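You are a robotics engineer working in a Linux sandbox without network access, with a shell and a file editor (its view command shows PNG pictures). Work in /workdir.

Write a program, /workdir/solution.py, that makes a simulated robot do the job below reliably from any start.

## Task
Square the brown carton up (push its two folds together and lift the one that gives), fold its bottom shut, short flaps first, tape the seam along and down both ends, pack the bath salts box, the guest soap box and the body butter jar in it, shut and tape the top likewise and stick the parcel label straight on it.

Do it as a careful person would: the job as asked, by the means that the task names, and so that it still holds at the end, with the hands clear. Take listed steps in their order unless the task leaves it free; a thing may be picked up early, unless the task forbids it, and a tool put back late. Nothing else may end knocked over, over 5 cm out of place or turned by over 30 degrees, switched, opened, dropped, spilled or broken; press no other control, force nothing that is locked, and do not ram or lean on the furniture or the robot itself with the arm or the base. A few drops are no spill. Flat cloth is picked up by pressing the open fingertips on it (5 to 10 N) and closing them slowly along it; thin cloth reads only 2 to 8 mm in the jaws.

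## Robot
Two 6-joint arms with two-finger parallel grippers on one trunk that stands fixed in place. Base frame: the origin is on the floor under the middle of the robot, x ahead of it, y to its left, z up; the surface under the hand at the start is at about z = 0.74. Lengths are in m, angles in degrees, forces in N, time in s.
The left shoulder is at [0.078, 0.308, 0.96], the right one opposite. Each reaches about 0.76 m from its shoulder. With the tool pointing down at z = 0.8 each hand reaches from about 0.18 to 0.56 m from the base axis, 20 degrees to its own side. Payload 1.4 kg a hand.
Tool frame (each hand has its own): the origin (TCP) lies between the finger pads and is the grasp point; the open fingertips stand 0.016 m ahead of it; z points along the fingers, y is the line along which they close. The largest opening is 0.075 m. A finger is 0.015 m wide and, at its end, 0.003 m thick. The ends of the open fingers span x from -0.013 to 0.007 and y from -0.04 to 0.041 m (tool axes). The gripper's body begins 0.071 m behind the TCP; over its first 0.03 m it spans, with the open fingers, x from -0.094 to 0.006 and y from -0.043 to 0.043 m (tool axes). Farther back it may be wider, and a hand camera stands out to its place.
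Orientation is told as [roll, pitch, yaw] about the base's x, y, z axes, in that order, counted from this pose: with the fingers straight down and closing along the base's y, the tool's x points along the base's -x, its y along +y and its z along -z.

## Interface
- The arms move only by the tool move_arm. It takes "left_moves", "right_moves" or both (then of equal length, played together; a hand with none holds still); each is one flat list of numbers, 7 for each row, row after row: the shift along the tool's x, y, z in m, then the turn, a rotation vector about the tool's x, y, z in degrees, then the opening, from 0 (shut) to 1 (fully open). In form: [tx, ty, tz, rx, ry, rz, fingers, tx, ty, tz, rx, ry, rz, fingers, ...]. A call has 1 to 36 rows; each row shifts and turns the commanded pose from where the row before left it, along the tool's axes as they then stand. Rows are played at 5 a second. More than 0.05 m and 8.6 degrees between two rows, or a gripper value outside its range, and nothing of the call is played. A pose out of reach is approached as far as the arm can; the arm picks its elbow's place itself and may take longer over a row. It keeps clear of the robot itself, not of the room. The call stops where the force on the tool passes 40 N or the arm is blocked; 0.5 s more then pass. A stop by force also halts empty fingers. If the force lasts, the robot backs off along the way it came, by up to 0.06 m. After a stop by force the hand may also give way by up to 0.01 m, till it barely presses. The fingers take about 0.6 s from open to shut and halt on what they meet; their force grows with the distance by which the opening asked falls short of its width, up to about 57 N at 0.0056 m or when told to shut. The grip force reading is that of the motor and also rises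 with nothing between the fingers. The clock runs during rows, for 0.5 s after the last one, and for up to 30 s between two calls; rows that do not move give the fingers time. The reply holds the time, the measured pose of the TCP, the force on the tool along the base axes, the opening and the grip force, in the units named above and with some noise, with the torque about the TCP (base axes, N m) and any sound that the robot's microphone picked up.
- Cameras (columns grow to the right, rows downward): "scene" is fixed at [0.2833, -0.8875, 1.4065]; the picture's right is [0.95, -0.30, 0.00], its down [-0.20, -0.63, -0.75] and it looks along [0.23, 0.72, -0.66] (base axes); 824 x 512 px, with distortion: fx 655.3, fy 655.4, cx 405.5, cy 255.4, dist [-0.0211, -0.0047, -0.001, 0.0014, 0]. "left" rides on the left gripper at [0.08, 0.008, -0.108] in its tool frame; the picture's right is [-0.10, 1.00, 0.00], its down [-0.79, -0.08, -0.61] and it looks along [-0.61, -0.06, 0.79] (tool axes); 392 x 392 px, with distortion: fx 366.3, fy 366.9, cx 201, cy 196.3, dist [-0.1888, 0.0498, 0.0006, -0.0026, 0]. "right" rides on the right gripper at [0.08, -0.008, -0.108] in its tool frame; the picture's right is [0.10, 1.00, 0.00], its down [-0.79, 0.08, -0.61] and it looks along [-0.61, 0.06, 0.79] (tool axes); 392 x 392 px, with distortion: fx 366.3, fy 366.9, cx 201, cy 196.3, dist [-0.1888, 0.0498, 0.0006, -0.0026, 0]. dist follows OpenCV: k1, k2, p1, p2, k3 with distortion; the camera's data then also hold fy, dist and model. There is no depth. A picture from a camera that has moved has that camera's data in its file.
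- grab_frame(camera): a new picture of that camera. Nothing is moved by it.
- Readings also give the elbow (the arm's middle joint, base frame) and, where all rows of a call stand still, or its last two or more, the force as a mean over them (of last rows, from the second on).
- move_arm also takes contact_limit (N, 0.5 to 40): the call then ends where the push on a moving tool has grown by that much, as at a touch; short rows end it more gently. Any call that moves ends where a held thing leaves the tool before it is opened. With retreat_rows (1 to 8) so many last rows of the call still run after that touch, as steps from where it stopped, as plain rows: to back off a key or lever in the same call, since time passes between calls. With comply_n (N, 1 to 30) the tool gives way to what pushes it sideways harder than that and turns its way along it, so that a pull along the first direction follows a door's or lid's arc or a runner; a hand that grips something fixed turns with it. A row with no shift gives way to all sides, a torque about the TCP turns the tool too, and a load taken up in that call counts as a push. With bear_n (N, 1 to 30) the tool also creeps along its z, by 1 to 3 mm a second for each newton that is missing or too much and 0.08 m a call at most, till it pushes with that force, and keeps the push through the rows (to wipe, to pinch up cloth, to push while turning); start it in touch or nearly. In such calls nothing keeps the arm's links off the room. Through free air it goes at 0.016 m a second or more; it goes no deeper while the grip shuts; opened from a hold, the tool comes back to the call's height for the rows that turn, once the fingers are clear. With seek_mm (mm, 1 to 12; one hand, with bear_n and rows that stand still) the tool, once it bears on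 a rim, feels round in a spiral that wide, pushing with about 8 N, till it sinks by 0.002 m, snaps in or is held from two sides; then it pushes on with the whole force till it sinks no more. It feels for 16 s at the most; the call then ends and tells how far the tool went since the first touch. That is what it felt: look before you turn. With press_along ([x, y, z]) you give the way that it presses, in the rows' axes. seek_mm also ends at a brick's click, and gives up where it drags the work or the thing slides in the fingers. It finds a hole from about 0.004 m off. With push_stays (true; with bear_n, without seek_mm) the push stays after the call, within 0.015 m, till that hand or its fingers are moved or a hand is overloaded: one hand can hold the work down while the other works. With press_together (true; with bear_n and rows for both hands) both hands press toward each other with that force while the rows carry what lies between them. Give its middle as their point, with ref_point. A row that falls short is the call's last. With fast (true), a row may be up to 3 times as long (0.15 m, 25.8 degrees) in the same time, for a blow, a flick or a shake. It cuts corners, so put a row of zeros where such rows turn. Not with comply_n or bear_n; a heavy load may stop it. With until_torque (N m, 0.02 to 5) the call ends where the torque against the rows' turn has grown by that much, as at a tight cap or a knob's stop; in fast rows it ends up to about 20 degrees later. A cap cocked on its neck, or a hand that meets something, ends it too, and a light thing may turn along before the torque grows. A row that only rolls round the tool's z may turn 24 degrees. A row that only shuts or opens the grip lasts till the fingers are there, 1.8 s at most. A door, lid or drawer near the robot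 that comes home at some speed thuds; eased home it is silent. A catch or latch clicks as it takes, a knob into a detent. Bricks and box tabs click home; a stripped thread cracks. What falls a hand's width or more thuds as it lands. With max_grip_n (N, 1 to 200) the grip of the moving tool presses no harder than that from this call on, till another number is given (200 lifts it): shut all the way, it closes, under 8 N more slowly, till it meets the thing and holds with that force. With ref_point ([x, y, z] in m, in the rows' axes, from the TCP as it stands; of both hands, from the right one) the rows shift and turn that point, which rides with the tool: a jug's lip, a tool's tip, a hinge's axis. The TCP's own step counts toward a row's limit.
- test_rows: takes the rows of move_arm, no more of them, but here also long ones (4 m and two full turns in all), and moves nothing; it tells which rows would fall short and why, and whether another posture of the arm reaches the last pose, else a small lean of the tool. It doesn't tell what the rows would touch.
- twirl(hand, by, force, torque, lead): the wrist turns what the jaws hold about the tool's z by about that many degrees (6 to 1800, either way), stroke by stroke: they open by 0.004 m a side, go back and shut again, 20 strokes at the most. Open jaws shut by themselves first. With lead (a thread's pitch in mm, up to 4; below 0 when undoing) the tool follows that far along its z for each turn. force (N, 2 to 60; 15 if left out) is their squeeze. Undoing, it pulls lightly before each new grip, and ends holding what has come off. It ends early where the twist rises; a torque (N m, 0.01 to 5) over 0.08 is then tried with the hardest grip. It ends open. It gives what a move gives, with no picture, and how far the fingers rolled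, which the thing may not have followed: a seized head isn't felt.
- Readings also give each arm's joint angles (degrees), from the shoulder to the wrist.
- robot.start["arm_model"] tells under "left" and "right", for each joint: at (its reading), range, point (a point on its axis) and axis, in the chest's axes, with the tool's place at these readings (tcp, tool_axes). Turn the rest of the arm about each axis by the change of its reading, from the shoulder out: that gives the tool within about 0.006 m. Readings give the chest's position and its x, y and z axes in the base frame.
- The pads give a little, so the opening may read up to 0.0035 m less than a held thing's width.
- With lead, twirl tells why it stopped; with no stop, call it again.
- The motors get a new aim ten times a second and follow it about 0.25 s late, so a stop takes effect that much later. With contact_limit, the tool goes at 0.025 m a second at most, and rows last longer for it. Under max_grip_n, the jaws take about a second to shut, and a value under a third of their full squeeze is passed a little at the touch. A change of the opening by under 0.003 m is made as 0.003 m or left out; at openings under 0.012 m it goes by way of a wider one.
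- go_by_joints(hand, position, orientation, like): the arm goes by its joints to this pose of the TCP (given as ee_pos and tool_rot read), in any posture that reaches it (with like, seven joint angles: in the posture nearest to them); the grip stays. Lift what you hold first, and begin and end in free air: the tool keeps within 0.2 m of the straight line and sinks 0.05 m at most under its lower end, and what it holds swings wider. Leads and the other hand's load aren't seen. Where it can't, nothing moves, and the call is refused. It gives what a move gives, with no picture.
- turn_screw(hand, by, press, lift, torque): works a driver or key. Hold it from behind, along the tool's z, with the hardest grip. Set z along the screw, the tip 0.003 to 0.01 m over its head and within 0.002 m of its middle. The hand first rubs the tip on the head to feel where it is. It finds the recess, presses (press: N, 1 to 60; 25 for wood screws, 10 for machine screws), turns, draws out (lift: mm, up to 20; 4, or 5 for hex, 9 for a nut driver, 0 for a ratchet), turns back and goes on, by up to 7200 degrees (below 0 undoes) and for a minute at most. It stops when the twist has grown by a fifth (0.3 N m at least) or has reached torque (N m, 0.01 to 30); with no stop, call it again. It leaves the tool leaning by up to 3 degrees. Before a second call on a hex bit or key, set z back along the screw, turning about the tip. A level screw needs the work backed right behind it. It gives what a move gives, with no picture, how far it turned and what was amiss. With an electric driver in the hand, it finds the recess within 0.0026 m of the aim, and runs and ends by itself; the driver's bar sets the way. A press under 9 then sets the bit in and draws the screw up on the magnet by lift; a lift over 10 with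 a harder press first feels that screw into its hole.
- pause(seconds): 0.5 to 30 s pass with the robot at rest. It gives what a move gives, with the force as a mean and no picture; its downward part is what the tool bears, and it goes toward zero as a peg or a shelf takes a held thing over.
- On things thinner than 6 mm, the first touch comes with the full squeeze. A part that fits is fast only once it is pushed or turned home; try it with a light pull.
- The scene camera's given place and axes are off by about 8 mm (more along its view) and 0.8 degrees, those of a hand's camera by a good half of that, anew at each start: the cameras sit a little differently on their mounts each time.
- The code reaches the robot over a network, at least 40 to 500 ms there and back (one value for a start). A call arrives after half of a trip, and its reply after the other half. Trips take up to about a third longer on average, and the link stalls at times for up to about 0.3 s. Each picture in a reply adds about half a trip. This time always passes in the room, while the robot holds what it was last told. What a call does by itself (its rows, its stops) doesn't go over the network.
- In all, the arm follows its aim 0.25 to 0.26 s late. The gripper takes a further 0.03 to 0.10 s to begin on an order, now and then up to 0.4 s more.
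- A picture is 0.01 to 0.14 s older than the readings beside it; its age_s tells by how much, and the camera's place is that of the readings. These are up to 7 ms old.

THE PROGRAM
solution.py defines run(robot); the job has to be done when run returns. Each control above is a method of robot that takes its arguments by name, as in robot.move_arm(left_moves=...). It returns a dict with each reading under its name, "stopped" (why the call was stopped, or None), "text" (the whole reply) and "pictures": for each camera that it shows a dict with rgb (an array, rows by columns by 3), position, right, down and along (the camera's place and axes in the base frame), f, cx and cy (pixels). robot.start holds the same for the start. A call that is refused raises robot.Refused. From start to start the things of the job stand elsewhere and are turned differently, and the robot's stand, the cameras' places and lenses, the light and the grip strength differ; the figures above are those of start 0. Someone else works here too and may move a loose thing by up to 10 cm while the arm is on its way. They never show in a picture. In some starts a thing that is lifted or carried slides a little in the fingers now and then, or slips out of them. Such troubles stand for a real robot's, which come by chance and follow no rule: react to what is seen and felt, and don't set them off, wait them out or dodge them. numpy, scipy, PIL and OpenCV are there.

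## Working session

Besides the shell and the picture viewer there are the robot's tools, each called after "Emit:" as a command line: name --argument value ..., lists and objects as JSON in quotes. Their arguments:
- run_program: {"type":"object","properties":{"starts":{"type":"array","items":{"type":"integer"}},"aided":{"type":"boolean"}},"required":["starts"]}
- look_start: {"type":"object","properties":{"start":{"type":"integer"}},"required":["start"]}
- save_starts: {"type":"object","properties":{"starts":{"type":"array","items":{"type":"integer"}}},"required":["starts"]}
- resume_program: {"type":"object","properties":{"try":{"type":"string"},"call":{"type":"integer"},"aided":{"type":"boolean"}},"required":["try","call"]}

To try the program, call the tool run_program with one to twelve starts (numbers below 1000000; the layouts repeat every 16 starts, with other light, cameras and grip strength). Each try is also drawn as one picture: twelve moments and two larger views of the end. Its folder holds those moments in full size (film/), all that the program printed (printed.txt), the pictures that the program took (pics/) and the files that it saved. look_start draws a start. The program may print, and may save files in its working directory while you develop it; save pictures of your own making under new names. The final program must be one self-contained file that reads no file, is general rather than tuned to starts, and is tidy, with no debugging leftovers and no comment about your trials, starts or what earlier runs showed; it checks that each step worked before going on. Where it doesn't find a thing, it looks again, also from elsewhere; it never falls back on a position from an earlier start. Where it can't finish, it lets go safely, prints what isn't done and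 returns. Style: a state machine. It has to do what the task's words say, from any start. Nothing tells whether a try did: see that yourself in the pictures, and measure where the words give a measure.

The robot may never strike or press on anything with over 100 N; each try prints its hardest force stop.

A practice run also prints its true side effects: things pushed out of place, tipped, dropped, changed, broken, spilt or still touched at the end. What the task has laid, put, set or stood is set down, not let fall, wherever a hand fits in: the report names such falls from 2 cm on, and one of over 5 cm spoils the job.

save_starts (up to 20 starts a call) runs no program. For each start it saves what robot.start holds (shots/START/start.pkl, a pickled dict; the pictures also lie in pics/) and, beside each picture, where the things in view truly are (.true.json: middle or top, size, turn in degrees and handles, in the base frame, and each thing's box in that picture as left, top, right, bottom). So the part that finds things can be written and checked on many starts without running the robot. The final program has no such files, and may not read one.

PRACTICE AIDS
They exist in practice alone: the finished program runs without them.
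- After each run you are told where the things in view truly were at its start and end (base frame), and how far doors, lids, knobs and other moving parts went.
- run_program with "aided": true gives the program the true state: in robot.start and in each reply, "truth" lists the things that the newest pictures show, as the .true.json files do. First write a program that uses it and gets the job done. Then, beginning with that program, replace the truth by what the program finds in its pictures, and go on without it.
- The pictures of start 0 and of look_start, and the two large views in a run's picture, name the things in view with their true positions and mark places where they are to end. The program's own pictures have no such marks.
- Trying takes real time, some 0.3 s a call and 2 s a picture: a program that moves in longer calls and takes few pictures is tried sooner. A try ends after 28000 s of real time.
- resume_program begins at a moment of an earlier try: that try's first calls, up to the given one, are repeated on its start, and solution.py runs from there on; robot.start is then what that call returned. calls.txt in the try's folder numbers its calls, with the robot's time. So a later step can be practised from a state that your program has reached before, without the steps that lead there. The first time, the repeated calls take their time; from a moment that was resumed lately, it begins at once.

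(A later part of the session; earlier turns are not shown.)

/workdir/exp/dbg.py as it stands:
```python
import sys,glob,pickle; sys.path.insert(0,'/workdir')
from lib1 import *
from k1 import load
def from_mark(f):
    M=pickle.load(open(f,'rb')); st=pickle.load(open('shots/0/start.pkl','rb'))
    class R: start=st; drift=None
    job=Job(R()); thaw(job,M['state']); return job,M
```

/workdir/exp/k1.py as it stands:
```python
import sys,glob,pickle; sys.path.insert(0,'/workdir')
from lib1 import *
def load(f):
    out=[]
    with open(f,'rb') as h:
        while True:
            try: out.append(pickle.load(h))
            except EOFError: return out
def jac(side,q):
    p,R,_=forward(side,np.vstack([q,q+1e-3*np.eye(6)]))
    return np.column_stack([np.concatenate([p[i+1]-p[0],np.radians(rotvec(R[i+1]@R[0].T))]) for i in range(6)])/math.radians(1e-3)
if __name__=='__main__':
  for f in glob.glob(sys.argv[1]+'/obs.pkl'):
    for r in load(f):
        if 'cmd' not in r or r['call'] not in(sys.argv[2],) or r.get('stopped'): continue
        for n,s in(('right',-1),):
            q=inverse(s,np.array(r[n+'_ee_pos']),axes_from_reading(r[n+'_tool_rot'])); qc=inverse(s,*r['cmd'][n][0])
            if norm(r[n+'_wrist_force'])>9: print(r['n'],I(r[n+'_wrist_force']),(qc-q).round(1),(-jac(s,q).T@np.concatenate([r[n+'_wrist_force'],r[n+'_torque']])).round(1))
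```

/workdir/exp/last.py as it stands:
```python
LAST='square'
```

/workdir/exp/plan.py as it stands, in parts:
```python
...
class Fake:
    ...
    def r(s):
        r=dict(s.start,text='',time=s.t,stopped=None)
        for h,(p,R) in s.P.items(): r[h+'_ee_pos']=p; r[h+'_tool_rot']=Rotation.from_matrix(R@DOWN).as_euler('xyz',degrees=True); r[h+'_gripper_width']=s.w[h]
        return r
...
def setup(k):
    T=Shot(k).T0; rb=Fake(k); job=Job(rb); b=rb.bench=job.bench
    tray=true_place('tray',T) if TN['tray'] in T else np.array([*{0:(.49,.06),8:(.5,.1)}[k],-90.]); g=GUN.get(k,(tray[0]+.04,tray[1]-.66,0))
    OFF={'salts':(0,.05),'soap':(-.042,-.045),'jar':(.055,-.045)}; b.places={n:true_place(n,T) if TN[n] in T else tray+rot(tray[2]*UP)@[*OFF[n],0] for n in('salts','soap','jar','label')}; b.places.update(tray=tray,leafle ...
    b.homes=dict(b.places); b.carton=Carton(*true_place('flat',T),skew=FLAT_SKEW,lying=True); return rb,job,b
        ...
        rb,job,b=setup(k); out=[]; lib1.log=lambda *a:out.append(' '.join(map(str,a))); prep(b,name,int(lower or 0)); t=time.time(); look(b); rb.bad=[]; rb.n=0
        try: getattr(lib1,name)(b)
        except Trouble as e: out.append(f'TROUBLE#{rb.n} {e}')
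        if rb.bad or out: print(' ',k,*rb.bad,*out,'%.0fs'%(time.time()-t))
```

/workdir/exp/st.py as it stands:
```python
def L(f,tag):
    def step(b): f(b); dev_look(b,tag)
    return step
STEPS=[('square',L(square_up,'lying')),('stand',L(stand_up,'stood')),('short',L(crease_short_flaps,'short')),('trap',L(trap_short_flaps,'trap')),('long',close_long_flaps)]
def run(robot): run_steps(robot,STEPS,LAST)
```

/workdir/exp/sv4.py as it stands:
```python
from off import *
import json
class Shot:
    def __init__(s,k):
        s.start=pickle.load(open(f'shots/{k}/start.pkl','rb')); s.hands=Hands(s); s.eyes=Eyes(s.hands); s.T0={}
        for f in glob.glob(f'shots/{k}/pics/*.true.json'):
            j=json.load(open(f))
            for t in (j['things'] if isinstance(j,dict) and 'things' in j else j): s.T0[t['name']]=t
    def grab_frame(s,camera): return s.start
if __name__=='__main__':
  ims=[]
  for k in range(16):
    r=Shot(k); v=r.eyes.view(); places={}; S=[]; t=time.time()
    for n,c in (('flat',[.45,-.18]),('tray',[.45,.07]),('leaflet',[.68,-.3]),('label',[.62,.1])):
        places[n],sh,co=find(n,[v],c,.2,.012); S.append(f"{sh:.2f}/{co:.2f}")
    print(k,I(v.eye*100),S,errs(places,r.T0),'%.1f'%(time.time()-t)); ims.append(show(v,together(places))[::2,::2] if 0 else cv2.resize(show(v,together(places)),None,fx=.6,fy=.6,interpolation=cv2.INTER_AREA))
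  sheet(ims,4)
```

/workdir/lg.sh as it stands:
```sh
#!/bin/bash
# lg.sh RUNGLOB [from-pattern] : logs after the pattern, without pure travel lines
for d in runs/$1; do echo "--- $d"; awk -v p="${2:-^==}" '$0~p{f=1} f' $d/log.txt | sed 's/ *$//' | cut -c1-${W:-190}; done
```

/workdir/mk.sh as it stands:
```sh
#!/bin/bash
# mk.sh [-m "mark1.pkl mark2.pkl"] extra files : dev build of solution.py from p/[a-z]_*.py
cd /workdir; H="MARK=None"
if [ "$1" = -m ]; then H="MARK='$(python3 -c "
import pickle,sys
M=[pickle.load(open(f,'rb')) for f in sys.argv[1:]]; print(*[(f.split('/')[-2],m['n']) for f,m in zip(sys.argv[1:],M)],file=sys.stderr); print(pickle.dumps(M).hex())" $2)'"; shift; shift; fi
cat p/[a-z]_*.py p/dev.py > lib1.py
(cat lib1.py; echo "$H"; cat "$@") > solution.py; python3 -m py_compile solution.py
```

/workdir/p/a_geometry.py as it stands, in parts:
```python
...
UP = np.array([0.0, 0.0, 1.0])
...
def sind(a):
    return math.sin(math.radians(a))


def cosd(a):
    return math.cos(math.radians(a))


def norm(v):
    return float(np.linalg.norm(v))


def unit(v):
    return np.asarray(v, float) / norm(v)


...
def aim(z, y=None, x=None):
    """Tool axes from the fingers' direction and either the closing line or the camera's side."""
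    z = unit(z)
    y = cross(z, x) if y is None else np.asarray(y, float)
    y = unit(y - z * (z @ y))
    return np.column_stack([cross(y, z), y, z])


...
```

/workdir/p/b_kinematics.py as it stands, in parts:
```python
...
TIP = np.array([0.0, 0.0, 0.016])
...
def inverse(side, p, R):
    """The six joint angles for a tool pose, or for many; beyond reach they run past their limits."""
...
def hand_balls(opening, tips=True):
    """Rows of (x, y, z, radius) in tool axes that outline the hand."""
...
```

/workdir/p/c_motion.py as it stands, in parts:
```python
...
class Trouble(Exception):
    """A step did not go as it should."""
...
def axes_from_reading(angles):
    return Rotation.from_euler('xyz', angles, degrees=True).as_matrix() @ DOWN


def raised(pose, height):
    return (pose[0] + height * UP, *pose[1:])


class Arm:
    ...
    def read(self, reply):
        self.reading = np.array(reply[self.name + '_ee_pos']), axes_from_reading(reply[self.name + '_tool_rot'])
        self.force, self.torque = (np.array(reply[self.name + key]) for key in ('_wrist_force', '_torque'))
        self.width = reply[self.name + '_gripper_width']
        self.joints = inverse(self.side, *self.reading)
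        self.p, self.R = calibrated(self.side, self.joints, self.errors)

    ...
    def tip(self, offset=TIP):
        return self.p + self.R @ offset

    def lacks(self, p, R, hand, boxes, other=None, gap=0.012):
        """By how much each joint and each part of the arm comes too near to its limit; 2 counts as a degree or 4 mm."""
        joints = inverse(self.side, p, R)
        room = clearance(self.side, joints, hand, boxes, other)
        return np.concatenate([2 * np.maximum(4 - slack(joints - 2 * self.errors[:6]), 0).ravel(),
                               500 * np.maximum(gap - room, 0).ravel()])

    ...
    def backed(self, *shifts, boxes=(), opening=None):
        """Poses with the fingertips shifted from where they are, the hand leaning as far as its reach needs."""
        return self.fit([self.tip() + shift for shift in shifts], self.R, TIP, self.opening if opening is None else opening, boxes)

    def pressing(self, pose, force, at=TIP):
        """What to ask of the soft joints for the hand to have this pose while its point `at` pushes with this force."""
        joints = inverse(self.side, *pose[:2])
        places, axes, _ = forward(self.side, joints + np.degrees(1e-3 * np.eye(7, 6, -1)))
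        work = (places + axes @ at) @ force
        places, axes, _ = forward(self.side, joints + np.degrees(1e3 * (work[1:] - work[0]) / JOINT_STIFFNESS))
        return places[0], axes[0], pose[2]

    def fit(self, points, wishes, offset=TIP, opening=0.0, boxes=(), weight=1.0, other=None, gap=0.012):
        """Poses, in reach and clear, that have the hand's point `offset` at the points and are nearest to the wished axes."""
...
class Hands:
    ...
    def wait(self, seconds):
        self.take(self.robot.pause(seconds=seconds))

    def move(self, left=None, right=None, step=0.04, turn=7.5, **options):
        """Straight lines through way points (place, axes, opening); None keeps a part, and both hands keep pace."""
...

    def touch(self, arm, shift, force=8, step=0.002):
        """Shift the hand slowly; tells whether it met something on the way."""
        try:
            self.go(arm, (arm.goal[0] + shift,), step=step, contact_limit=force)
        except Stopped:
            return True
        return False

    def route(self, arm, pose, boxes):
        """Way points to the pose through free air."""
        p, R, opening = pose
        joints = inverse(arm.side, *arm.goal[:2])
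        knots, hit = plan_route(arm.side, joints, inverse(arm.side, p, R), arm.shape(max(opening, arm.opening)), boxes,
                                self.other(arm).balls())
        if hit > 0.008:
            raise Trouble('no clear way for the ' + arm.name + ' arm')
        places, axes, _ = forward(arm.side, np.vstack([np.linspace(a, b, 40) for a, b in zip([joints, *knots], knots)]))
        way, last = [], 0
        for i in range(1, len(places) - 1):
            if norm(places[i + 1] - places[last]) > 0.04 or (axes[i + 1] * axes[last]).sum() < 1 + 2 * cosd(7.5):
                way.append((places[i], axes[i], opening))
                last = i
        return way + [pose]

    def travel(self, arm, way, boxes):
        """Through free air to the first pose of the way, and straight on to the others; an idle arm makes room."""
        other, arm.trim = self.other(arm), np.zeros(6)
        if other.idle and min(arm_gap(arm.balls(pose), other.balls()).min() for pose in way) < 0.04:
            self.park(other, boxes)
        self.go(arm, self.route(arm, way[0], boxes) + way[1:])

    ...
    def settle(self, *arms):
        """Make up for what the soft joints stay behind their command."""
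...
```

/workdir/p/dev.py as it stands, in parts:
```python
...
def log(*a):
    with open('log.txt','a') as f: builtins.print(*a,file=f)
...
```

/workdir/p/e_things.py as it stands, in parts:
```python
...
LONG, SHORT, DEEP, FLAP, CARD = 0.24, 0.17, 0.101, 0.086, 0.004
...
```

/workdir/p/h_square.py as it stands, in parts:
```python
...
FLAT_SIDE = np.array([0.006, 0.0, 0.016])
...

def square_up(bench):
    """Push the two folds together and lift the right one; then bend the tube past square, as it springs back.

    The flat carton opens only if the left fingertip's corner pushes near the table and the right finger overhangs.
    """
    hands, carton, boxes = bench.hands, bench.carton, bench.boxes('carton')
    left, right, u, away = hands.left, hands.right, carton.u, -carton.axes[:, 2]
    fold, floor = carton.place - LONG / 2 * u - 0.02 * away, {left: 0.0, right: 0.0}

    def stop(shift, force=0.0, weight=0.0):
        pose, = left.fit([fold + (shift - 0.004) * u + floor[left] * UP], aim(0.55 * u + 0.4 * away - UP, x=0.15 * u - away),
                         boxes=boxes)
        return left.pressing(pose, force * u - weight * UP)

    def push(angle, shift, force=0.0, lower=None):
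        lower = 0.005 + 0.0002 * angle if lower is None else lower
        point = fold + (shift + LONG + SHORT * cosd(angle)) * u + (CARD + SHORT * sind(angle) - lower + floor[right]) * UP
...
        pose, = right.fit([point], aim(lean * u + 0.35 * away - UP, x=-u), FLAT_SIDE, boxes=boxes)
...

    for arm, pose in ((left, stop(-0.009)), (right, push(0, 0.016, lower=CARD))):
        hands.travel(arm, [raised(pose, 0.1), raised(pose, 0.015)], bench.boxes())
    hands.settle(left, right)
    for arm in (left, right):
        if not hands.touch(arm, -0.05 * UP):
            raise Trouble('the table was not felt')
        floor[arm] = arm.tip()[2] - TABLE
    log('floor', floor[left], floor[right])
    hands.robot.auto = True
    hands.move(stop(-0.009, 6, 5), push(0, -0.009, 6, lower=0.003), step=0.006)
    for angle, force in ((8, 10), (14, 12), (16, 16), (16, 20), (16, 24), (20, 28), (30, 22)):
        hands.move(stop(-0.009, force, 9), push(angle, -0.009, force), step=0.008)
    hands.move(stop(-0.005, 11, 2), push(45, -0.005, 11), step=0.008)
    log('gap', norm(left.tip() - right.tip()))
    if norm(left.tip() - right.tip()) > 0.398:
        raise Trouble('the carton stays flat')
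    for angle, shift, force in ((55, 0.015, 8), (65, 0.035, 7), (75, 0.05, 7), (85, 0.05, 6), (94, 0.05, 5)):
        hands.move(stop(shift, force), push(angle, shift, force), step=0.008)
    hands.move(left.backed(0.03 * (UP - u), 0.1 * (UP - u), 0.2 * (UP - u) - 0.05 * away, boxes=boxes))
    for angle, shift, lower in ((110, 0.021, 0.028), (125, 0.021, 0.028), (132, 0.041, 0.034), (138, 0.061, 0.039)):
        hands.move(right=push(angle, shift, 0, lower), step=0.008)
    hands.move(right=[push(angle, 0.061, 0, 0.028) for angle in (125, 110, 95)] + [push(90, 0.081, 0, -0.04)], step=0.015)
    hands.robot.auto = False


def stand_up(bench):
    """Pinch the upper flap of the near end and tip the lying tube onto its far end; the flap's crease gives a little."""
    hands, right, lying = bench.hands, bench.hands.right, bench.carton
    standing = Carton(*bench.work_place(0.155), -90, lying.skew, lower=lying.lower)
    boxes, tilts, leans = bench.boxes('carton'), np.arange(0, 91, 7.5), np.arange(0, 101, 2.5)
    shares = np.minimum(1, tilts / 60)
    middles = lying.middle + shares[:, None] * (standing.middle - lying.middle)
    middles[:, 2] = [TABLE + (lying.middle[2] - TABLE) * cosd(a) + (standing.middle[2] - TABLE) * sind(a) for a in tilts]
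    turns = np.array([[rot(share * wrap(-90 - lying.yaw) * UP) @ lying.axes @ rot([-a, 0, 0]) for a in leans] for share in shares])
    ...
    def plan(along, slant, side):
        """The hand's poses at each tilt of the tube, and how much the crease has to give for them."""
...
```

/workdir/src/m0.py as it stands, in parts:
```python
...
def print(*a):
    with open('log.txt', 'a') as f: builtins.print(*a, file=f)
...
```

```bash
cd /workdir && python3 - <<'E'
s=open('p/h_square.py').read()
a=s.index('def square_up'); b=s.index('def stand_up')
s=s[:a]+'''def square_up(bench):
    """Push the two folds together and lift the right one; then bend the tube past square, as it springs back.

    The flat carton opens only if the left fingertip's corner pushes near the table and the right finger overhangs.
    """
    hands, carton, boxes = bench.hands, bench.carton, bench.boxes('carton')
    left, right, u, away = hands.left, hands.right, carton.u, -carton.axes[:, 2]
    fold = carton.place - (LONG / 2 + 0.008) * u - 0.02 * away

    def stop(shift, force=0.0, weight=0.0):
        pose, = left.fit([fold + (shift - 0.004) * u - 0.002 * UP], aim(0.55 * u + 0.4 * away - UP, x=0.15 * u - away), boxes=boxes)
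        return left.pressing(pose, force * u - weight * UP)

    def push(angle, shift, force=0.0, lower=None):
        lower = 0.005 + 0.0002 * angle if lower is None else lower
        point = fold + (shift + LONG + SHORT * cosd(angle)) * u + (CARD + SHORT * sind(angle) - lower) * UP
        lean = math.tan(math.radians(min(7 + 0.41 * angle, 20)))
        pose, = right.fit([point], aim(lean * u + 0.35 * away - UP, x=-u), FLAT_SIDE, boxes=boxes)
        return right.pressing(pose, -force * unit(u + (lean - 0.12) * UP))

    def check(angle):
        diagonal = norm([LONG + SHORT * cosd(angle), SHORT * sind(angle)])
        log('gap', norm(left.tip() - right.tip()) - diagonal)
        if abs(norm(left.tip() - right.tip()) - diagonal - 0.004) > 0.016:
            raise Trouble('the carton does not open between the hands')

    for arm, pose in ((left, stop(0)), (right, push(0, 0.024, lower=0))):
        hands.travel(arm, [raised(pose, 0.1), raised(pose, 0.015)], bench.boxes())
    hands.settle(left, right)
    hands.robot.auto = True
    hands.move(stop(0, 0, 7), push(0, 0.024, lower=0.001), step=0.006)
    hands.move([stop(0, 0, 5), stop(0, 4, 4)], [push(0, 0, 6, 0.001), push(8, 0, 11)], step=0.006)
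    check(0)
    for angle, force in ((14, 14), (16, 18), (16, 22), (18, 25), (20, 28), (30, 22)):
        hands.move(stop(0, force - 6, 4), push(angle, 0, force), step=0.008)
    hands.move(stop(0.004, 8), push(45, 0.004, 11), step=0.008)
    check(42)
    for angle, shift, force in ((55, 0.024, 8), (65, 0.044, 7), (75, 0.058, 7), (85, 0.058, 6), (94, 0.058, 5)):
        hands.move(stop(shift, force), push(angle, shift, force), step=0.008)
    hands.move(left.backed(0.03 * (UP - u), 0.1 * (UP - u), 0.2 * (UP - u) - 0.05 * away, boxes=boxes))
    for angle, shift, lower in ((110, 0.03, 0.028), (125, 0.03, 0.028), (132, 0.05, 0.034), (138, 0.07, 0.039)):
        hands.move(right=push(angle, shift, 0, lower), step=0.008)
    hands.move(right=[push(angle, 0.07, 0, 0.028) for angle in (125, 110, 95)] + [push(90, 0.09, 0, -0.04)], step=0.015)
    hands.robot.auto = False


'''+s[b:]
open('p/h_square.py','w').write(s)
s=open('p/c_motion.py').read()
a=s.index('    def touch('); b=s.index('    def route(')
s=s[:a]+s[b:]
open('p/c_motion.py','w').write(s)
E
./mk.sh -m "runs/072_start5/mark_survey.pkl runs/072_start6/mark_survey.pkl runs/072_start13/mark_survey.pkl" exp/st.py exp/last.py
```

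```text
('072_start5', 81) ('072_start6', 81) ('072_start13', 88)
```

Emit:
resume_program --try "072_start13" --call 88 --aided true

```text
start 13: the program ran to its end; ended at 180 s after 28 calls; force stops 1, the hardest at 40 N; side effects: pc carton right is still touched; pc carton left is still touched; picture: runs/079_start13/film.png
truly, at the start (base frame, m): brown carton middle [0.538, -0.282, 0.742], turned -82.0 degrees; bath salts box middle [0.559, -0.007, 0.763], turned -87.0 degrees; brown carton inside top [0.494, -0.288, 0.828], turned -82.0 degrees; guest soap box middle [0.462, 0.031, 0.759], turned -87.0 degrees; body butter jar middle [0.466, -0.066, 0.764], turned -87.0 degrees; parcel label middle [0.676, -0.039, 0.815], turned -87.0 degrees; brown carton left bottom flap middle [0.444, -0.259, 0.749], turned to 0.0 degrees (shut 90.0, open 0.0); brown carton front bottom flap middle [0.445, -0.295, 0.742], turned to 0.0 degrees (shut 90.0, open 0.0); brown carton left wall middle [0.533, -0.247, 0.749], turned to 2.0 degrees (shut 90.0, open 0.0); brown carton back bottom flap middle [0.469, -0.463, 0.752], turned to 0.0 degrees (shut 90.0, open 0.0); brown carton right bottom flap middle [0.477, -0.497, 0.745], turned to -0.0 degrees (shut 90.0, open 0.0); brown carton left top flap middle [0.622, -0.234, 0.749], turned to 0.0 degrees (shut 90.0, open 0.0); toiletries tray middle [0.509, -0.009, 0.745], turned -87.0 degrees; brown carton back wall middle [0.562, -0.45, 0.752], turned to 178.0 degrees (shut 90.0, open 0.0); brown carton front top flap middle [0.631, -0.269, 0.742], turned to 0.0 degrees (shut 90.0, open 0.0); brown carton right wall middle [0.567, -0.485, 0.745], turned to 2.0 degrees (shut 90.0, open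 0.0)
truly, at the end (base frame, m): brown carton middle [0.546, -0.278, 0.743], turned -84.0 degrees; bath salts box middle [0.559, -0.007, 0.763], turned -87.0 degrees; guest soap box middle [0.462, 0.031, 0.759], turned -87.0 degrees; body butter jar middle [0.466, -0.066, 0.764], turned -87.0 degrees; parcel label middle [0.676, -0.039, 0.815], turned -87.0 degrees; brown carton left wall middle [0.539, -0.212, 0.81], turned to 48.4 degrees (shut 90.0, open 0.0); brown carton left bottom flap middle [0.449, -0.222, 0.81], turned to 0.0 degrees (shut 90.0, open 0.0); brown carton right bottom flap middle [0.477, -0.464, 0.81], turned to -0.0 degrees (shut 90.0, open 0.0); brown carton back wall middle [0.559, -0.388, 0.875], turned to 131.6 degrees (shut 90.0, open 0.0); toiletries tray middle [0.509, -0.009, 0.745], turned -87.0 degrees; brown carton back bottom flap middle [0.466, -0.399, 0.876], turned to 0.0 degrees (shut 90.0, open 0.0); brown carton front bottom flap middle [0.453, -0.288, 0.744], turned to 0.0 degrees (shut 90.0, open 0.0); brown carton left top flap middle [0.628, -0.202, 0.809], turned to 0.0 degrees (shut 90.0, open 0.0); brown carton right top flap middle [0.656, -0.443, 0.809], turned to -0.0 degrees (shut 90.0, open 0.0); brown carton back top flap middle [0.652, -0.378, 0.875], turned to 0.0 degrees (shut 90.0, open 0.0); brown carton front top flap middle [0.639, -0.267, 0.743], turned to 0.0 degrees (shut 90.0, open 0.0)
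truly, parts that move: brown carton left bottom flap turns from 90 (shut) to 0 (open) degrees: 0 at the start, 0 to 0 on the way, 0 at the end; brown carton front bottom flap turns from 90 (shut) to 0 (open) degrees: 0 at the start, 0 to 0 on the way, 0 at the end; brown carton left wall turns from 90 (shut) to 0 (open) degrees: 2 at the start, 2 to 49.1 on the way, 48.4 at the end; brown carton back bottom flap turns from 90 (shut) to 0 (open) degrees: 0 at the start, 0 to 0 on the way, 0 at the end; brown carton right bottom flap turns from 90 (shut) to 0 (open) degrees: -0 at the start, -0 to -0 on the way, -0 at the end; brown carton left top flap turns from 90 (shut) to 0 (open) degrees: 0 at the start, 0 to 0 on the way, 0 at the end; brown carton back wall turns from 90 (shut) to 0 (open) degrees: 178 at the start, 130.9 to 178 on the way, 131.6 at the end; brown carton front top flap turns from 90 (shut) to 0 (open) degrees: 0 at the start, 0 to 0 on the way, 0 at the end
```

```bash
cd /workdir && ./lg.sh "079*"
```

```text
--- runs/079_start13
== square
#90 L(501,-143,753)e(-3,2,0)f(-1,0,2)w0 lie(545,-273,-81,2)(0,0,0,0)
#91 R(566,-581,759)e(-6,2,-1)f(0,0,2)w0 lie(545,-273,-81,2)(0,0,0,0)
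#93 L(502,-143,748)e(-3,2,-5)f(8,-7,-2)w0 R(572,-583,759)e(-1,0,-1)f(-9,5,1)w0 lie(545,-273,-81,2)(0,0,0,0)
#95 L(498,-140,739)e(6,-9,17)f(-8,8,16)w0 R(574,-582,746)e(1,1,2)f(-3,1,3)w0 lie(545,-273,-81,2)(0,0,0,0)
#97 L(498,-142,741)e(-3,9,4)f(2,1,13)w0 R(570,-549,755)e(17,-33,-2)f(3,-10,-3)w0 lie(545,-258,-82,2)(0,0,0,0)
gap 0.003917157863937593
#99 L(498,-144,741)e(-6,21,-5)f(2,4,15)w0 R(567,-547,771)e(19,-44,-1)f(3,-15,-1)w0 lie(545,-258,-82,2)(0,0,0,0)
#101 L(498,-145,742)e(-8,33,-14)f(2,6,14)w0 R(568,-544,776)e(28,-57,0)f(8,-21,0)w0 lie(545,-258,-82,2)(0,0,0,0)
#103 L(498,-146,743)e(-10,45,-24)f(-12,25,11)w0 R(568,-541,775)e(33,-68,-1)f(3,-20,0)w0 lie(545,-258,-83,13)(0,0,0,0)
#105 L(498,-147,743)e(-11,54,-32)f(-14,28,10)w0 R(567,-537,781)e(38,-77,0)f(7,-26,2)w0 lie(545,-258,-83,15)(0,0,0,0)
#107 L(498,-148,744)e(-11,62,-40)f(-14,29,12)w0 R(569,-533,789)e(46,-85,2)f(0,-24,5)w0 lie(545,-258,-82,18)(0,0,0,0)
#109 L(498,-146,743)e(-9,45,-24)f(-10,23,13)w0 R(567,-526,815)e(39,-67,11)f(5,-22,7)w0 lie(545,-258,-82,27)(0,0,0,0)
#111 L(499,-145,742)e(-11,30,-15)f(-13,20,12)w0 R(567,-508,849)e(23,-33,8)f(6,-12,4)w0 lie(547,-257,-82,41)(0,0,0,0)
gap 0.0017771454778806595
#113 L(502,-151,740)e(-10,41,-16)f(-10,22,20)w0 R(566,-503,864)e(16,-20,4)f(6,-8,2)w0 lie(549,-263,-82,48)(0,0,0,0)
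#115 L(505,-152,742)e(-9,56,-12)f(9,-4,3)w0 R(567,-506,870)e(16,-25,-4)f(-3,0,1)w0 lie(553,-268,-83,49)(0,0,0,0) stopped in row 3 (left hand): F at 40 N
TROUBLE square stopped in row 3 (left hand): the force on the tool passed its limit at 40 N (the readings are from after the stop); the commanded pose is now the measured one
MARK trouble 115
```

```bash
cd /workdir && python3 - <<'E'
s=open('p/h_square.py').read()
s=s.replace("def stop(shift, force=0.0, weight=0.0):","def stop(shift, force=0.0, weight=0.0, height=-0.002):").replace("* u - 0.002 * UP], aim(0.55","* u + height * UP], aim(0.55")
s=s.replace("""    hands.move(stop(0.004, 8), push(45, 0.004, 11), step=0.008)""","""    hands.move(stop(0, 8), push(45, 0, 11), step=0.008)""")
s=s.replace("""    for angle, shift, force in ((55, 0.024, 8), (65, 0.044, 7), (75, 0.058, 7), (85, 0.058, 6), (94, 0.058, 5)):
        hands.move(stop(shift, force), push(angle, shift, force), step=0.008)
""","""    for angle, shift, force, height in ((60, 0, 8, 0), (75, 0, 7, 0.002), (88, 0, 6, 0.012), (94, 0.058, 5, 0.016)):
        hands.move(stop(shift, force, 0, height), push(angle, shift, force), step=0.008)
""")
open('p/h_square.py','w').write(s)
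E
echo "LAST='long'" > exp/last.py
./mk.sh -m "runs/072_start5/mark_survey.pkl runs/072_start6/mark_survey.pkl runs/072_start13/mark_survey.pkl" exp/st.py exp/last.py
```

```text
('072_start5', 81) ('072_start6', 81) ('072_start13', 88)
```

Emit:
resume_program --try "072_start13" --call 88 --aided true

```text
start 13: the program ran to its end; ended at 307 s after 94 calls; force stops 1, the hardest at 49 N; side effects: pc carton left is still touched; pc carton left bottom is still touched; pc carton back bottom is still touched; picture: runs/080_start13/film.png
truly, at the start (base frame, m): brown carton middle [0.538, -0.282, 0.742], turned -82.0 degrees; bath salts box middle [0.559, -0.007, 0.763], turned -87.0 degrees; brown carton inside top [0.494, -0.288, 0.828], turned -82.0 degrees; guest soap box middle [0.462, 0.031, 0.759], turned -87.0 degrees; body butter jar middle [0.466, -0.066, 0.764], turned -87.0 degrees; parcel label middle [0.676, -0.039, 0.815], turned -87.0 degrees; brown carton left bottom flap middle [0.444, -0.259, 0.749], turned to 0.0 degrees (shut 90.0, open 0.0); brown carton front bottom flap middle [0.445, -0.295, 0.742], turned to 0.0 degrees (shut 90.0, open 0.0); brown carton left wall middle [0.533, -0.247, 0.749], turned to 2.0 degrees (shut 90.0, open 0.0); brown carton back bottom flap middle [0.469, -0.463, 0.752], turned to 0.0 degrees (shut 90.0, open 0.0); brown carton right bottom flap middle [0.477, -0.497, 0.745], turned to -0.0 degrees (shut 90.0, open 0.0); brown carton left top flap middle [0.622, -0.234, 0.749], turned to 0.0 degrees (shut 90.0, open 0.0); toiletries tray middle [0.509, -0.009, 0.745], turned -87.0 degrees; brown carton back wall middle [0.562, -0.45, 0.752], turned to 178.0 degrees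 (shut 90.0, open 0.0); brown carton front top flap middle [0.631, -0.269, 0.742], turned to 0.0 degrees (shut 90.0, open 0.0); brown carton right wall middle [0.567, -0.485, 0.745], turned to 2.0 degrees (shut 90.0, open 0.0)
truly, at the end (base frame, m): bath salts box middle [0.558, -0.003, 0.763], turned -88.0 degrees; brown carton inside top [0.511, -0.233, 0.833], turned -86.0 degrees; body butter jar middle [0.465, -0.062, 0.764], turned -88.0 degrees; parcel label middle [0.676, -0.039, 0.815], turned -87.0 degrees; brown carton right bottom flap middle [0.481, -0.438, 0.742], turned to -0.1 degrees (shut 90.0, open 0.0); brown carton front bottom flap middle [0.461, -0.234, 0.746], turned to 0.2 degrees (shut 90.0, open 0.0); brown carton left bottom flap middle [0.462, -0.199, 0.754], turned to 0.1 degrees (shut 90.0, open 0.0); brown carton back bottom flap middle [0.474, -0.404, 0.75], turned to 0.4 degrees (shut 90.0, open 0.0); brown carton right wall middle [0.57, -0.431, 0.742], turned to 2.0 degrees (shut 90.0, open 0.0); brown carton left wall middle [0.552, -0.192, 0.754], turned to 2.0 degrees (shut 90.0, open 0.0); brown carton back wall middle [0.568, -0.396, 0.75], turned to 178.0 degrees (shut 90.0, open 0.0); brown carton front top flap middle [0.648, -0.22, 0.746], turned to 0.4 degrees (shut 90.0, open 0.0); brown carton left top flap middle [0.642, -0.185, 0.754], turned to -0.1 degrees (shut 90.0, open 0.0); brown carton right top flap middle [0.66, -0.424, 0.742], turned to 0.3 degrees (shut 90.0, open 0.0); brown carton back top flap middle [0.661, -0.389, 0.75], turned to -0.0 degrees (shut 90.0, open 0.0); blue tape gun middle [0.536, -0.665, 0.769], turned -24.0 degrees
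truly, parts that move: brown carton left bottom flap turns from 90 (shut) to 0 (open) degrees: 0 at the start, 0 to 1.2 on the way, 0.1 at the end; brown carton front bottom flap turns from 90 (shut) to 0 (open) degrees: 0 at the start, 0 to 0.6 on the way, 0.2 at the end; brown carton left wall turns from 90 (shut) to 0 (open) degrees: 2 at the start, 2 to 110.3 on the way, 2 at the end; brown carton back bottom flap turns from 90 (shut) to 0 (open) degrees: 0 at the start, 0 to 3.9 on the way, 0.4 at the end; brown carton right bottom flap turns from 90 (shut) to 0 (open) degrees: -0 at the start, -1.1 to 0.1 on the way, -0.1 at the end; brown carton left top flap turns from 90 (shut) to 0 (open) degrees: 0 at the start, -0.1 to 1.3 on the way, -0.1 at the end; brown carton back wall turns from 90 (shut) to 0 (open) degrees: 178 at the start, 69.8 to 178 on the way, 178 at the end; brown carton front top flap turns from 90 (shut) to 0 (open) degrees: 0 at the start, 0 to 0.9 on the way, 0.4 at the end
```

```bash
cd /workdir && ./lg.sh "080*" "#111"
```

```text
--- runs/080_start13
#111 L(498,-144,742)e(-11,28,-14)f(3,3,10)w0 R(568,-506,852)e(24,-34,11)f(-1,-10,4)w0 lie(547,-257,-81,42)(0,0,0,0)
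gap 0.001141597987197318
#113 L(498,-144,743)e(-11,28,-16)f(5,1,9)w0 R(568,-473,881)e(23,-24,13)f(6,-9,6)w0 lie(549,-256,-81,58)(0,0,0,0)
#115 L(499,-143,743)e(-10,25,-15)f(-12,16,4)w0 R(563,-434,900)e(23,-22,16)f(1,-8,10)w0 lie(549,-257,-80,73)(0,0,0,0)
#117 L(503,-151,751)e(-5,13,-15)f(4,-3,-4)w0 R(545,-383,889)e(10,-5,1)f(8,-5,1)w0 lie(551,-279,-82,104)(0,0,0,0)
#119 L(515,-211,766)e(0,7,-3)f(-10,13,2)w0 R(551,-426,890)e(8,-6,3)f(-3,-1,0)w0 lie(554,-334,-82,110)(0,0,0,0)
#121 L(442,-21,965)e(7,0,-1)f(4,-3,1)w0 lie(551,-287,-83,91)(0,0,0,0)
#123 R(540,-361,876)e(2,2,-1)f(5,-2,1)w0 lie(551,-221,-87,90)(0,0,0,0)
#125 R(532,-326,856)e(0,-1,-1)f(4,-3,1)w0 lie(548,-227,-89,106)(0,0,0,1)
#127 R(536,-329,841)e(3,-1,3)f(-1,-1,4)w0 lie(547,-229,-89,107)(1,0,0,1)
#129 R(539,-334,828)e(5,2,8)f(-3,0,12)w0 lie(547,-229,-89,106)(1,0,4,1)
#131 R(563,-482,959)e(6,-1,3)f(-7,3,-2)w0 lie(548,-225,-89,46)(1,0,2,1)
#133 R(518,-219,1018)e(3,-3,-5)f(7,0,2)w74 lie(548,-225,-89,46)(1,0,2,1)
#134 L(447,-63,1035)e(0,1,-3)f(-7,2,-1)w75 lie(548,-225,-89,46)(1,0,2,1)
LOOK lying lie(548,-225,-89,46)(1,0,2,1)
MARK square 138
== stand
grasp [ 0. 30. -1.] (10,0,0,0,0,0,0,0,0,0,2,10,18) 28
#139 R(494,-381,1003)e(2,0,-2)f(1,0,3)w53 lie(548,-225,-89,46)(1,0,2,1)
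#140 R(408,-341,864)e(3,-2,-2)f(1,-1,3)w53 lie(547,-225,-91,32)(0,-1,2,1)
#142 R(404,-339,867)e(0,0,1)f(2,1,-5)w53 lie(547,-225,-91,32)(0,-1,2,1)
#143 R(444,-335,869)e(-5,2,2)f(-3,-1,4)w53 lie(558,-218,-87,31)(0,-1,2,1)
#144 R(446,-336,869)e(-3,2,3)f(0,-1,-2)w0 lie(558,-218,-87,31)(0,-1,2,1)
#145 R(546,-303,982)e(-1,2,4)f(-10,3,-3)w0 lie(558,-218,-87,31)(0,-1,2,1)
#147 R(547,-305,978)e(0,0,1)f(-4,1,1)w0 lie(558,-218,-87,31)(0,-1,2,1)
#148 R(547,-305,977)e(0,0,-1)f(-1,-1,1)w38 lie(558,-218,-87,31)(0,-1,2,1)
#149 R(551,-306,1035)e(4,-1,-7)f(5,-2,0)w38 lie(558,-218,-87,31)(0,-1,2,1)
#151 R(492,-230,991)e(-2,4,0)f(8,-1,3)w75 lie(558,-218,-87,31)(0,-1,2,1)
#152 L(407,-138,995)e(-5,1,-4)f(7,-4,0)w75 lie(558,-218,-87,31)(0,-1,2,1)
LOOK stood lie(558,-218,-87,31)(0,-1,2,1)
MARK stand 156
== short
#157 L(500,-166,861)e(-4,2,2)f(-1,1,3)w45 lie(558,-218,-87,31)(0,-1,2,1)
#158 R(519,-417,857)e(0,1,4)f(-2,0,2)w45 lie(558,-218,-87,31)(0,-1,2,1)
#160 L(509,-171,862)e(4,-3,3)f(-8,6,0)w45 R(518,-418,852)e(-1,0,-1)f(-4,2,1)w45 lie(558,-218,-87,31)(0,-1,2,1)
#161 L(510,-246,783)e(1,-1,2)f(-8,9,3)w45 R(502,-336,764)e(-9,0,-5)f(7,-2,-2)w45 lie(557,-215,-88,2)(0,0,0,0)
#163 L(515,-221,894)e(7,-3,-3)f(-1,0,-4)w45 R(517,-367,884)e(1,-1,-6)f(11,-4,0)w45 lie(557,-215,-88,3)(0,0,0,0)
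#165 R(529,-276,980)e(-1,1,-2)f(5,-2,0)w75 lie(557,-215,-88,3)(0,0,0,0)
#166 L(506,-75,978)e(3,2,-6)f(12,-3,-1)w75 lie(557,-215,-88,3)(0,0,0,0)
LOOK short lie(557,-215,-88,3)(0,0,0,0)
MARK short 170
== trap
lean 20
#171 L(519,-145,827)e(-4,2,0)f(4,-3,1)w0 lie(557,-215,-88,3)(0,0,0,0)
#172 L(503,-198,826)e(-3,4,-7)f(7,-7,-3)w0 lie(557,-215,-88,3)(0,0,0,0)
#173 L(514,-252,755)e(6,-13,25)f(-4,7,3)w0 lie(557,-215,-88,2)(0,0,0,0)
#175 L(518,-254,765)e(10,-16,35)f(-5,4,8)w0 lie(557,-215,-88,2)(0,0,0,0)
#176 R(552,-451,849)e(-2,2,1)f(-11,2,-1)w75 lie(557,-215,-88,2)(0,0,0,0)
#178 R(554,-454,848)e(0,-1,0)f(-11,2,0)w75 lie(557,-215,-88,2)(0,0,0,0)
#179 R(547,-454,748)e(-6,0,19)f(-7,6,28)w75 lie(557,-215,-88,2)(0,0,0,0)
#180 R(521,-457,752)e(4,-2,4)f(6,1,8)w0 lie(557,-215,-88,2)(0,0,0,0)
#181 R(533,-457,766)e(1,-3,16)f(-1,-2,4)w0 lie(557,-215,-88,2)(0,0,0,0) right hand out of reach, approached as far as the arm can: row 21 (row 21: joint 4 at its end (1 is at the shoulder); 
TROUBLE trap stopped in row 22 (right hand): the force on the tool passed its limit at 49 N (the readings are from after the stop); the commanded pose is now the measured one
MARK trouble 181
```

```bash
cd /workdir && python3 - <<'E'
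s=open('p/h_square.py').read()
a=s.index('def square_up'); b=s.index('def stand_up')
s=s[:a]+'''def square_up(bench):
    """Push the two folds together and lift the right one; then bend the tube past square, as it springs back.

    The flat carton opens only if the left fingertip's corner pushes near the table and the right finger overhangs.
    Past square that finger lies on the fold like a lid, so that the tube needs the left hand no longer.
    """
    hands, carton, boxes = bench.hands, bench.carton, bench.boxes('carton')
    left, right, u, away = hands.left, hands.right, carton.u, -carton.axes[:, 2]
    fold = carton.place - (LONG / 2 + 0.008) * u - 0.02 * away

    def stop(shift, force=0.0, weight=0.0, height=-0.002, lean=0.55):
        wish = aim(lean * u + 0.4 * away - UP, x=0.15 * u - away)
        pose, = left.fit([fold + (shift - 0.004) * u + height * UP], wish, boxes=boxes)
        return left.pressing(pose, force * u - weight * UP)

    def push(angle, shift, force=0.0):
        overhang = np.interp(angle, (0, 30, 60, 90, 105, 120), (7, 19, 25, 45, 58, 66))
        face, depth = cosd(overhang) * u + sind(overhang) * UP, np.interp(angle, (0, 20, 45), (0.005, 0.011, 0.02))
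        point = fold + (shift + LONG + SHORT * cosd(angle)) * u + (CARD + SHORT * sind(angle)) * UP + (0.004 + 0.3 * depth) * face
        wish = aim(sind(overhang - 8.5) * u + 0.3 * away - cosd(overhang - 8.5) * UP, x=-away)
        pose, = right.fit([point], wish, TIP - [0, 0, depth], boxes=boxes)
        return right.pressing(pose, -force * (cosd(overhang - 7) * u + sind(overhang - 7) * UP))

    def check(angle):
        diagonal = norm([LONG + SHORT * cosd(angle), SHORT * sind(angle)])
        log('gap', norm(left.tip() - right.tip()) - diagonal)
        if abs(norm(left.tip() - right.tip()) - diagonal - 0.004) > 0.016:
            raise Trouble('the carton does not open between the hands')

    for arm, pose in ((left, stop(0)), (right, push(1, 0.02))):
        hands.travel(arm, [raised(pose, 0.1), raised(pose, 0.015)], bench.boxes())
    hands.settle(left, right)
    hands.robot.auto = True
    hands.move(stop(0, 0, 7), push(1, 0.02), step=0.006)
    hands.move([stop(0, 0, 5), stop(0, 4, 4)], [push(1, 0, 6), push(8, 0, 11)], step=0.006)
    check(0)
    for angle, force in ((14, 14), (16, 18), (16, 22), (18, 25), (20, 28), (30, 22)):
        hands.move(stop(0, force - 6, 4), push(angle, 0, force), step=0.008)
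    hands.move(stop(0, 6), push(45, 0, 9), step=0.008)
    check(42)
    for angle, shift, force, height, lean in ((60, 0, 5, 0, 0.55), (78, 0, 3, 0.01, 0.55), (85, 0.05, 3, 0.014, 0.85), (105, 0.05, 3, 0.014, 0.9)):
        hands.move(stop(shift, force, 0, height, lean), push(angle, shift, force), step=0.008)
    hands.move(right=push(112, 0.05, 3), step=0.008)
    hands.move(left.backed(0.01 * UP - 0.02 * u, 0.1 * (UP - u), 0.2 * (UP - u) - 0.05 * away, boxes=boxes))
    for angle in (120, 130, 140):
        hands.move(right=push(angle, 0.05, 2), step=0.008)
    hands.wait(2)
    hands.move(right=[push(angle, 0.05) for angle in (130, 115, 100)] + [raised(push(95, 0.06), 0.06)], step=0.012)
    hands.robot.auto = False


'''+s[b:]
open('p/h_square.py','w').write(s)
s=open('exp/plan.py').read()
s=s.replace("        try: getattr(lib1,name)(b)\n","        try: getattr(lib1,name)(b)\n")
open('exp/plan.py','w').write(s)
E
echo "LAST='square'" > exp/last.py
./mk.sh -m "runs/072_start5/mark_survey.pkl runs/072_start6/mark_survey.pkl runs/072_start13/mark_survey.pkl" exp/st.py exp/last.py; sed -i "s/raise Trouble('the carton does not open between the hands')/pass/" lib1.py; python3 exp/plan.py square_up | sed 's/gap.*//'
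```

```text
square_up
  0 
  1 
  2 #4lroom-2 #5lroom-2 
  3 
  4 
  5 #4lroom-2 #5lroom-2 
  6 #8rroom-2 #9rroom-4 #10rroom-4 
  7 
  8 
  9 #4lroom-4 #5lroom-3 
  10 
  11 #4lroom-1 #5lroom-1 
  12 
  13 #2rslack2-38 #3rslack2-32 #4lroom-4 #4rroom-15 #5lroom-4 #5rroom-17 
  14 
  15 ('072_start5', 81) ('072_start6', 81) ('072_start13', 88)
```

```bash
cd /workdir && python3 - <<'E'
s=open('p/h_square.py').read()
s=s.replace("def push(angle, shift, force=0.0):","def push(angle, shift, force=0.0, height=0.0):").replace("(CARD + SHORT * sind(angle)) * UP + (0.004","(CARD + SHORT * sind(angle) + height) * UP + (0.004")
s=s.replace("""    for arm, pose in ((left, stop(0)), (right, push(1, 0.02))):
        hands.travel(arm, [raised(pose, 0.1), raised(pose, 0.015)], bench.boxes())
""","""    hands.travel(left, [stop(0, height=height) for height in (0.1, 0.014)], bench.boxes())
    hands.travel(right, [push(1, 0.02, height=height) for height in (0.1, 0.015)], bench.boxes())
""").replace("[raised(push(95, 0.06), 0.06)]","[push(95, 0.06, height=0.06)]")
open('p/h_square.py','w').write(s)
E
./mk.sh -m "runs/072_start5/mark_survey.pkl runs/072_start6/mark_survey.pkl runs/072_start13/mark_survey.pkl" exp/st.py exp/last.py; sed -i "s/raise Trouble('the carton does not open between the hands')/pass/" lib1.py; python3 exp/plan.py square_up 13 6| sed 's/gap.*//'
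cat > exp/a.py <<'E'
from plan import *
rb,job,b=setup(13); r=b.hands.right; c=b.carton; u,away=c.u,-c.axes[:,2]
for h in(.1,.015,0):
    point=c.place+.312*u-.02*away+(.007+h)*UP; wish=aim(sind(-1)*u+.3*away-UP,x=-away)
    (p,R,_),=r.fit([point],wish,TIP,boxes=b.boxes('carton')); print(point,R[:,2]@np.array([u,away,UP]).T,inverse(-1,p,R).round(), r.lacks(p,R,hand_balls(0,False),b.boxes('carton')).max())
E
python3 exp/a.py
```

```text
square_up
  13 #4lroom-4 #5lroom-4 
  6 #8rroom-2 #9rroom-4 #10rroom-4 
[ 0.5616 -0.5937  0.847 ] [ 0.0954  0.4207 -0.9022] [-31.  66.  30.  60.  79. -37.] 0.007360606114957591
[ 0.5616 -0.5937  0.762 ] [ 0.0588  0.3761 -0.9247] [-31.  76.  30.  55.  79. -37.] 0.00489116717193383
[ 0.5616 -0.5937  0.747 ] [ 0.0555  0.372  -0.9266] [-31.  77.  30.  53.  79. -37.] 0.004678631306589409('072_start5', 81) ('072_start6', 81) ('072_start13', 88)
```

```bash
cd /workdir && ./mk.sh -m "runs/072_start5/mark_survey.pkl runs/072_start6/mark_survey.pkl runs/072_start13/mark_survey.pkl" exp/st.py exp/last.py
```

```text
('072_start5', 81) ('072_start6', 81) ('072_start13', 88)
```

Emit:
resume_program --try "072_start13" --call 88 --aided true

```text
start 13: the program ran to its end; ended at 213 s after 52 calls; force stops 0; side effects: none; picture: runs/081_start13/film.png
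truly, at the start (base frame, m): brown carton middle [0.538, -0.282, 0.742], turned -82.0 degrees; bath salts box middle [0.559, -0.007, 0.763], turned -87.0 degrees; brown carton inside top [0.494, -0.288, 0.828], turned -82.0 degrees; guest soap box middle [0.462, 0.031, 0.759], turned -87.0 degrees; body butter jar middle [0.466, -0.066, 0.764], turned -87.0 degrees; parcel label middle [0.676, -0.039, 0.815], turned -87.0 degrees; brown carton left bottom flap middle [0.444, -0.259, 0.749], turned to 0.0 degrees (shut 90.0, open 0.0); brown carton front bottom flap middle [0.445, -0.295, 0.742], turned to 0.0 degrees (shut 90.0, open 0.0); brown carton left wall middle [0.533, -0.247, 0.749], turned to 2.0 degrees (shut 90.0, open 0.0); brown carton back bottom flap middle [0.469, -0.463, 0.752], turned to 0.0 degrees (shut 90.0, open 0.0); brown carton right bottom flap middle [0.477, -0.497, 0.745], turned to -0.0 degrees (shut 90.0, open 0.0); brown carton left top flap middle [0.622, -0.234, 0.749], turned to 0.0 degrees (shut 90.0, open 0.0); toiletries tray middle [0.509, -0.009, 0.745], turned -87.0 degrees; brown carton back wall middle [0.562, -0.45, 0.752], turned to 178.0 degrees (shut 90.0, open 0.0); brown carton front top flap middle [0.631, -0.269, 0.742], turned to 0.0 degrees (shut 90.0, open 0.0); brown carton right wall middle [0.567, -0.485, 0.745], turned to 2.0 degrees (shut 90.0, open 0.0)
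truly, at the end (base frame, m): brown carton middle [0.555, -0.32, 0.742], turned -80.0 degrees; bath salts box middle [0.559, -0.007, 0.763], turned -87.0 degrees; parcel label middle [0.676, -0.039, 0.815], turned -87.0 degrees; brown carton back bottom flap middle [0.463, -0.34, 0.915], turned to 0.0 degrees (shut 90.0, open 0.0); brown carton back wall middle [0.556, -0.324, 0.915], turned to 91.7 degrees (shut 90.0, open 0.0); brown carton right bottom flap middle [0.487, -0.457, 0.828], turned to -0.0 degrees (shut 90.0, open 0.0); brown carton left bottom flap middle [0.446, -0.217, 0.829], turned to 0.0 degrees (shut 90.0, open 0.0); brown carton left wall middle [0.535, -0.202, 0.829], turned to 88.3 degrees (shut 90.0, open 0.0); brown carton right wall middle [0.576, -0.442, 0.829], turned to 88.3 degrees (shut 90.0, open 0.0); brown carton left top flap middle [0.624, -0.187, 0.829], turned to 0.0 degrees (shut 90.0, open 0.0); brown carton front bottom flap middle [0.463, -0.335, 0.742], turned to 0.2 degrees (shut 90.0, open 0.0); brown carton back top flap middle [0.648, -0.308, 0.915], turned to 0.0 degrees (shut 90.0, open 0.0); toiletries tray middle [0.509, -0.009, 0.745], turned -87.0 degrees; brown carton right top flap middle [0.665, -0.427, 0.828], turned to -0.0 degrees (shut 90.0, open 0.0); label feeder middle [0.702, -0.038, 0.777], turned -87.0 degrees; brown carton front top flap middle [0.648, -0.304, 0.742], turned to 0.0 degrees (shut 90.0, open 0.0)
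truly, parts that move: brown carton left bottom flap turns from 90 (shut) to 0 (open) degrees: 0 at the start, 0 to 0 on the way, 0 at the end; brown carton front bottom flap turns from 90 (shut) to 0 (open) degrees: 0 at the start, 0 to 0.2 on the way, 0.2 at the end; brown carton left wall turns from 90 (shut) to 0 (open) degrees: 2 at the start, 2 to 135 on the way, 88.3 at the end; brown carton back bottom flap turns from 90 (shut) to 0 (open) degrees: 0 at the start, 0 to 0 on the way, 0 at the end; brown carton right bottom flap turns from 90 (shut) to 0 (open) degrees: -0 at the start, -0 to -0 on the way, -0 at the end; brown carton left top flap turns from 90 (shut) to 0 (open) degrees: 0 at the start, 0 to 0 on the way, 0 at the end; brown carton back wall turns from 90 (shut) to 0 (open) degrees: 178 at the start, 45 to 178 on the way, 91.7 at the end; brown carton front top flap turns from 90 (shut) to 0 (open) degrees: 0 at the start, 0 to 0 on the way, 0 at the end
```

```bash
cd /workdir && ./lg.sh "081*" "#95"
```

```text
--- runs/081_start13
#95 L(499,-140,738)e(7,-9,17)f(-8,10,16)w0 R(583,-583,753)e(8,-3,9)f(2,-1,1)w0 lie(545,-273,-81,2)(0,0,0,0)
#97 L(499,-141,741)e(-2,10,4)f(3,4,13)w0 R(573,-549,751)e(15,-31,-5)f(1,-10,-3)w0 lie(544,-257,-82,2)(0,0,0,0)
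gap 0.004040781563059426
#99 L(499,-143,741)e(-5,22,-5)f(2,5,13)w0 R(572,-544,770)e(19,-40,1)f(-5,-7,1)w0 lie(545,-257,-81,2)(0,0,0,0)
#101 L(499,-144,742)e(-7,34,-14)f(-12,22,12)w0 R(575,-547,777)e(28,-58,4)f(-3,-14,2)w0 lie(543,-257,-82,2)(0,0,0,0)
#103 L(499,-145,743)e(-9,46,-24)f(4,10,11)w0 R(571,-541,773)e(30,-66,0)f(2,-17,2)w0 lie(544,-257,-82,13)(0,0,0,0)
#105 L(499,-146,743)e(-10,55,-32)f(-3,18,10)w0 R(575,-541,780)e(39,-78,1)f(-5,-18,3)w0 lie(544,-257,-82,14)(0,0,0,0)
#107 L(499,-147,744)e(-10,63,-40)f(-7,25,12)w0 R(570,-531,784)e(39,-80,0)f(6,-25,4)w0 lie(545,-257,-82,17)(0,0,0,0)
#109 L(499,-145,743)e(-8,46,-24)f(4,9,13)w0 R(574,-528,806)e(34,-63,3)f(2,-19,2)w0 lie(546,-257,-81,25)(0,0,0,0)
#111 L(500,-143,742)e(-8,23,-10)f(-4,10,9)w0 R(573,-512,842)e(15,-25,2)f(9,-12,3)w0 lie(548,-256,-80,38)(0,0,0,0)
gap 0.00592260296844932
#113 L(500,-142,743)e(-8,20,-9)f(5,1,8)w0 R(570,-483,873)e(12,-16,3)f(12,-8,3)w0 lie(549,-256,-80,53)(0,0,0,0)
#115 L(506,-140,748)e(-1,15,-8)f(-11,12,0)w0 R(561,-440,900)e(7,-10,5)f(8,-5,6)w0 lie(552,-255,-81,72)(0,0,0,0)
#117 L(510,-181,746)e(-3,19,-15)f(-2,5,1)w0 R(566,-465,904)e(8,-6,7)f(3,-3,4)w0 lie(558,-296,-80,77)(0,0,0,0)
#119 L(511,-186,746)e(-2,14,-14)f(3,0,0)w0 R(558,-412,910)e(7,-6,13)f(0,-1,8)w0 lie(559,-299,-80,98)(0,0,0,0)
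#121 R(554,-391,906)e(6,-5,14)f(0,0,9)w0 lie(560,-303,-80,107)(0,0,0,0)
#123 L(436,3,948)e(5,2,-1)f(5,-3,0)w0 lie(560,-303,-80,106)(0,0,0,0)
#125 R(550,-371,899)e(5,-3,13)f(-1,2,10)w0 lie(560,-303,-80,113)(0,0,0,0)
#127 R(548,-345,873)e(6,-1,5)f(-6,-1,4)w0 lie(564,-311,-79,130)(0,0,0,0)
#129 R(546,-330,860)e(7,-7,12)f(-3,-7,8)w0 lie(562,-309,-79,135)(0,0,0,0)
#132 R(566,-447,965)e(8,1,-2)f(-7,1,-2)w0 lie(563,-310,-79,88)(0,0,0,0)
#134 R(523,-314,1007)e(1,1,-4)f(7,2,1)w74 lie(563,-310,-79,88)(0,0,0,0)
#135 R(365,-383,1008)e(1,-1,0)f(4,-1,2)w74 lie(563,-310,-79,88)(0,0,0,0)
#136 L(463,-91,1060)e(2,1,-2)f(-8,3,-2)w75 lie(563,-310,-79,88)(0,0,0,0)
LOOK lying lie(563,-310,-79,88)(0,0,0,0)
MARK square 140
```

```bash
cd /workdir && cat > exp/je.py <<'E'
from dbg import *
import sys
n=sys.argv[2]; s=1 if n=='left' else -1
for r in load(glob.glob('runs/'+sys.argv[1]+'*')[0]+'/obs.pkl'):
    if 'cmd' in r and n+'_ee_pos' in r and int(sys.argv[3])<=r['n']<=int(sys.argv[4]):
        q=inverse(s,np.array(r[n+'_ee_pos']),axes_from_reading(r[n+'_tool_rot'])); qc=inverse(s,*r['cmd'][n][0]); print(r['n'],r['call'][:4],qc.round(1),(qc-q).round(1))
E
python3 exp/je.py 081 right 91 97
```

```text
91 move [-29.6  78.9  24.4  58.1  79.7 -38.6] [ 0.   0.7 -1.4 -0.9 -0.4  0.5]
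92 paus [-29.6  78.9  24.4  58.1  79.7 -38.6] [ 0.   0.5 -1.1 -0.4 -0.5  0.5]
93 move [-29.6  79.3  23.5  57.6  79.3 -38.1] [ 0.   0.1 -0.4 -0.5 -0.5  0.7]
94 move [-29.6  81.   23.4  56.2  79.3 -38.1] [-0.1  0.2  0.3 -0.3 -0.5  0.5]
96 move [-26.2  79.2  24.5  67.3  75.4 -34.9] [ 0.7  0.6 -2.5  7.4 -5.4  2.2]
```

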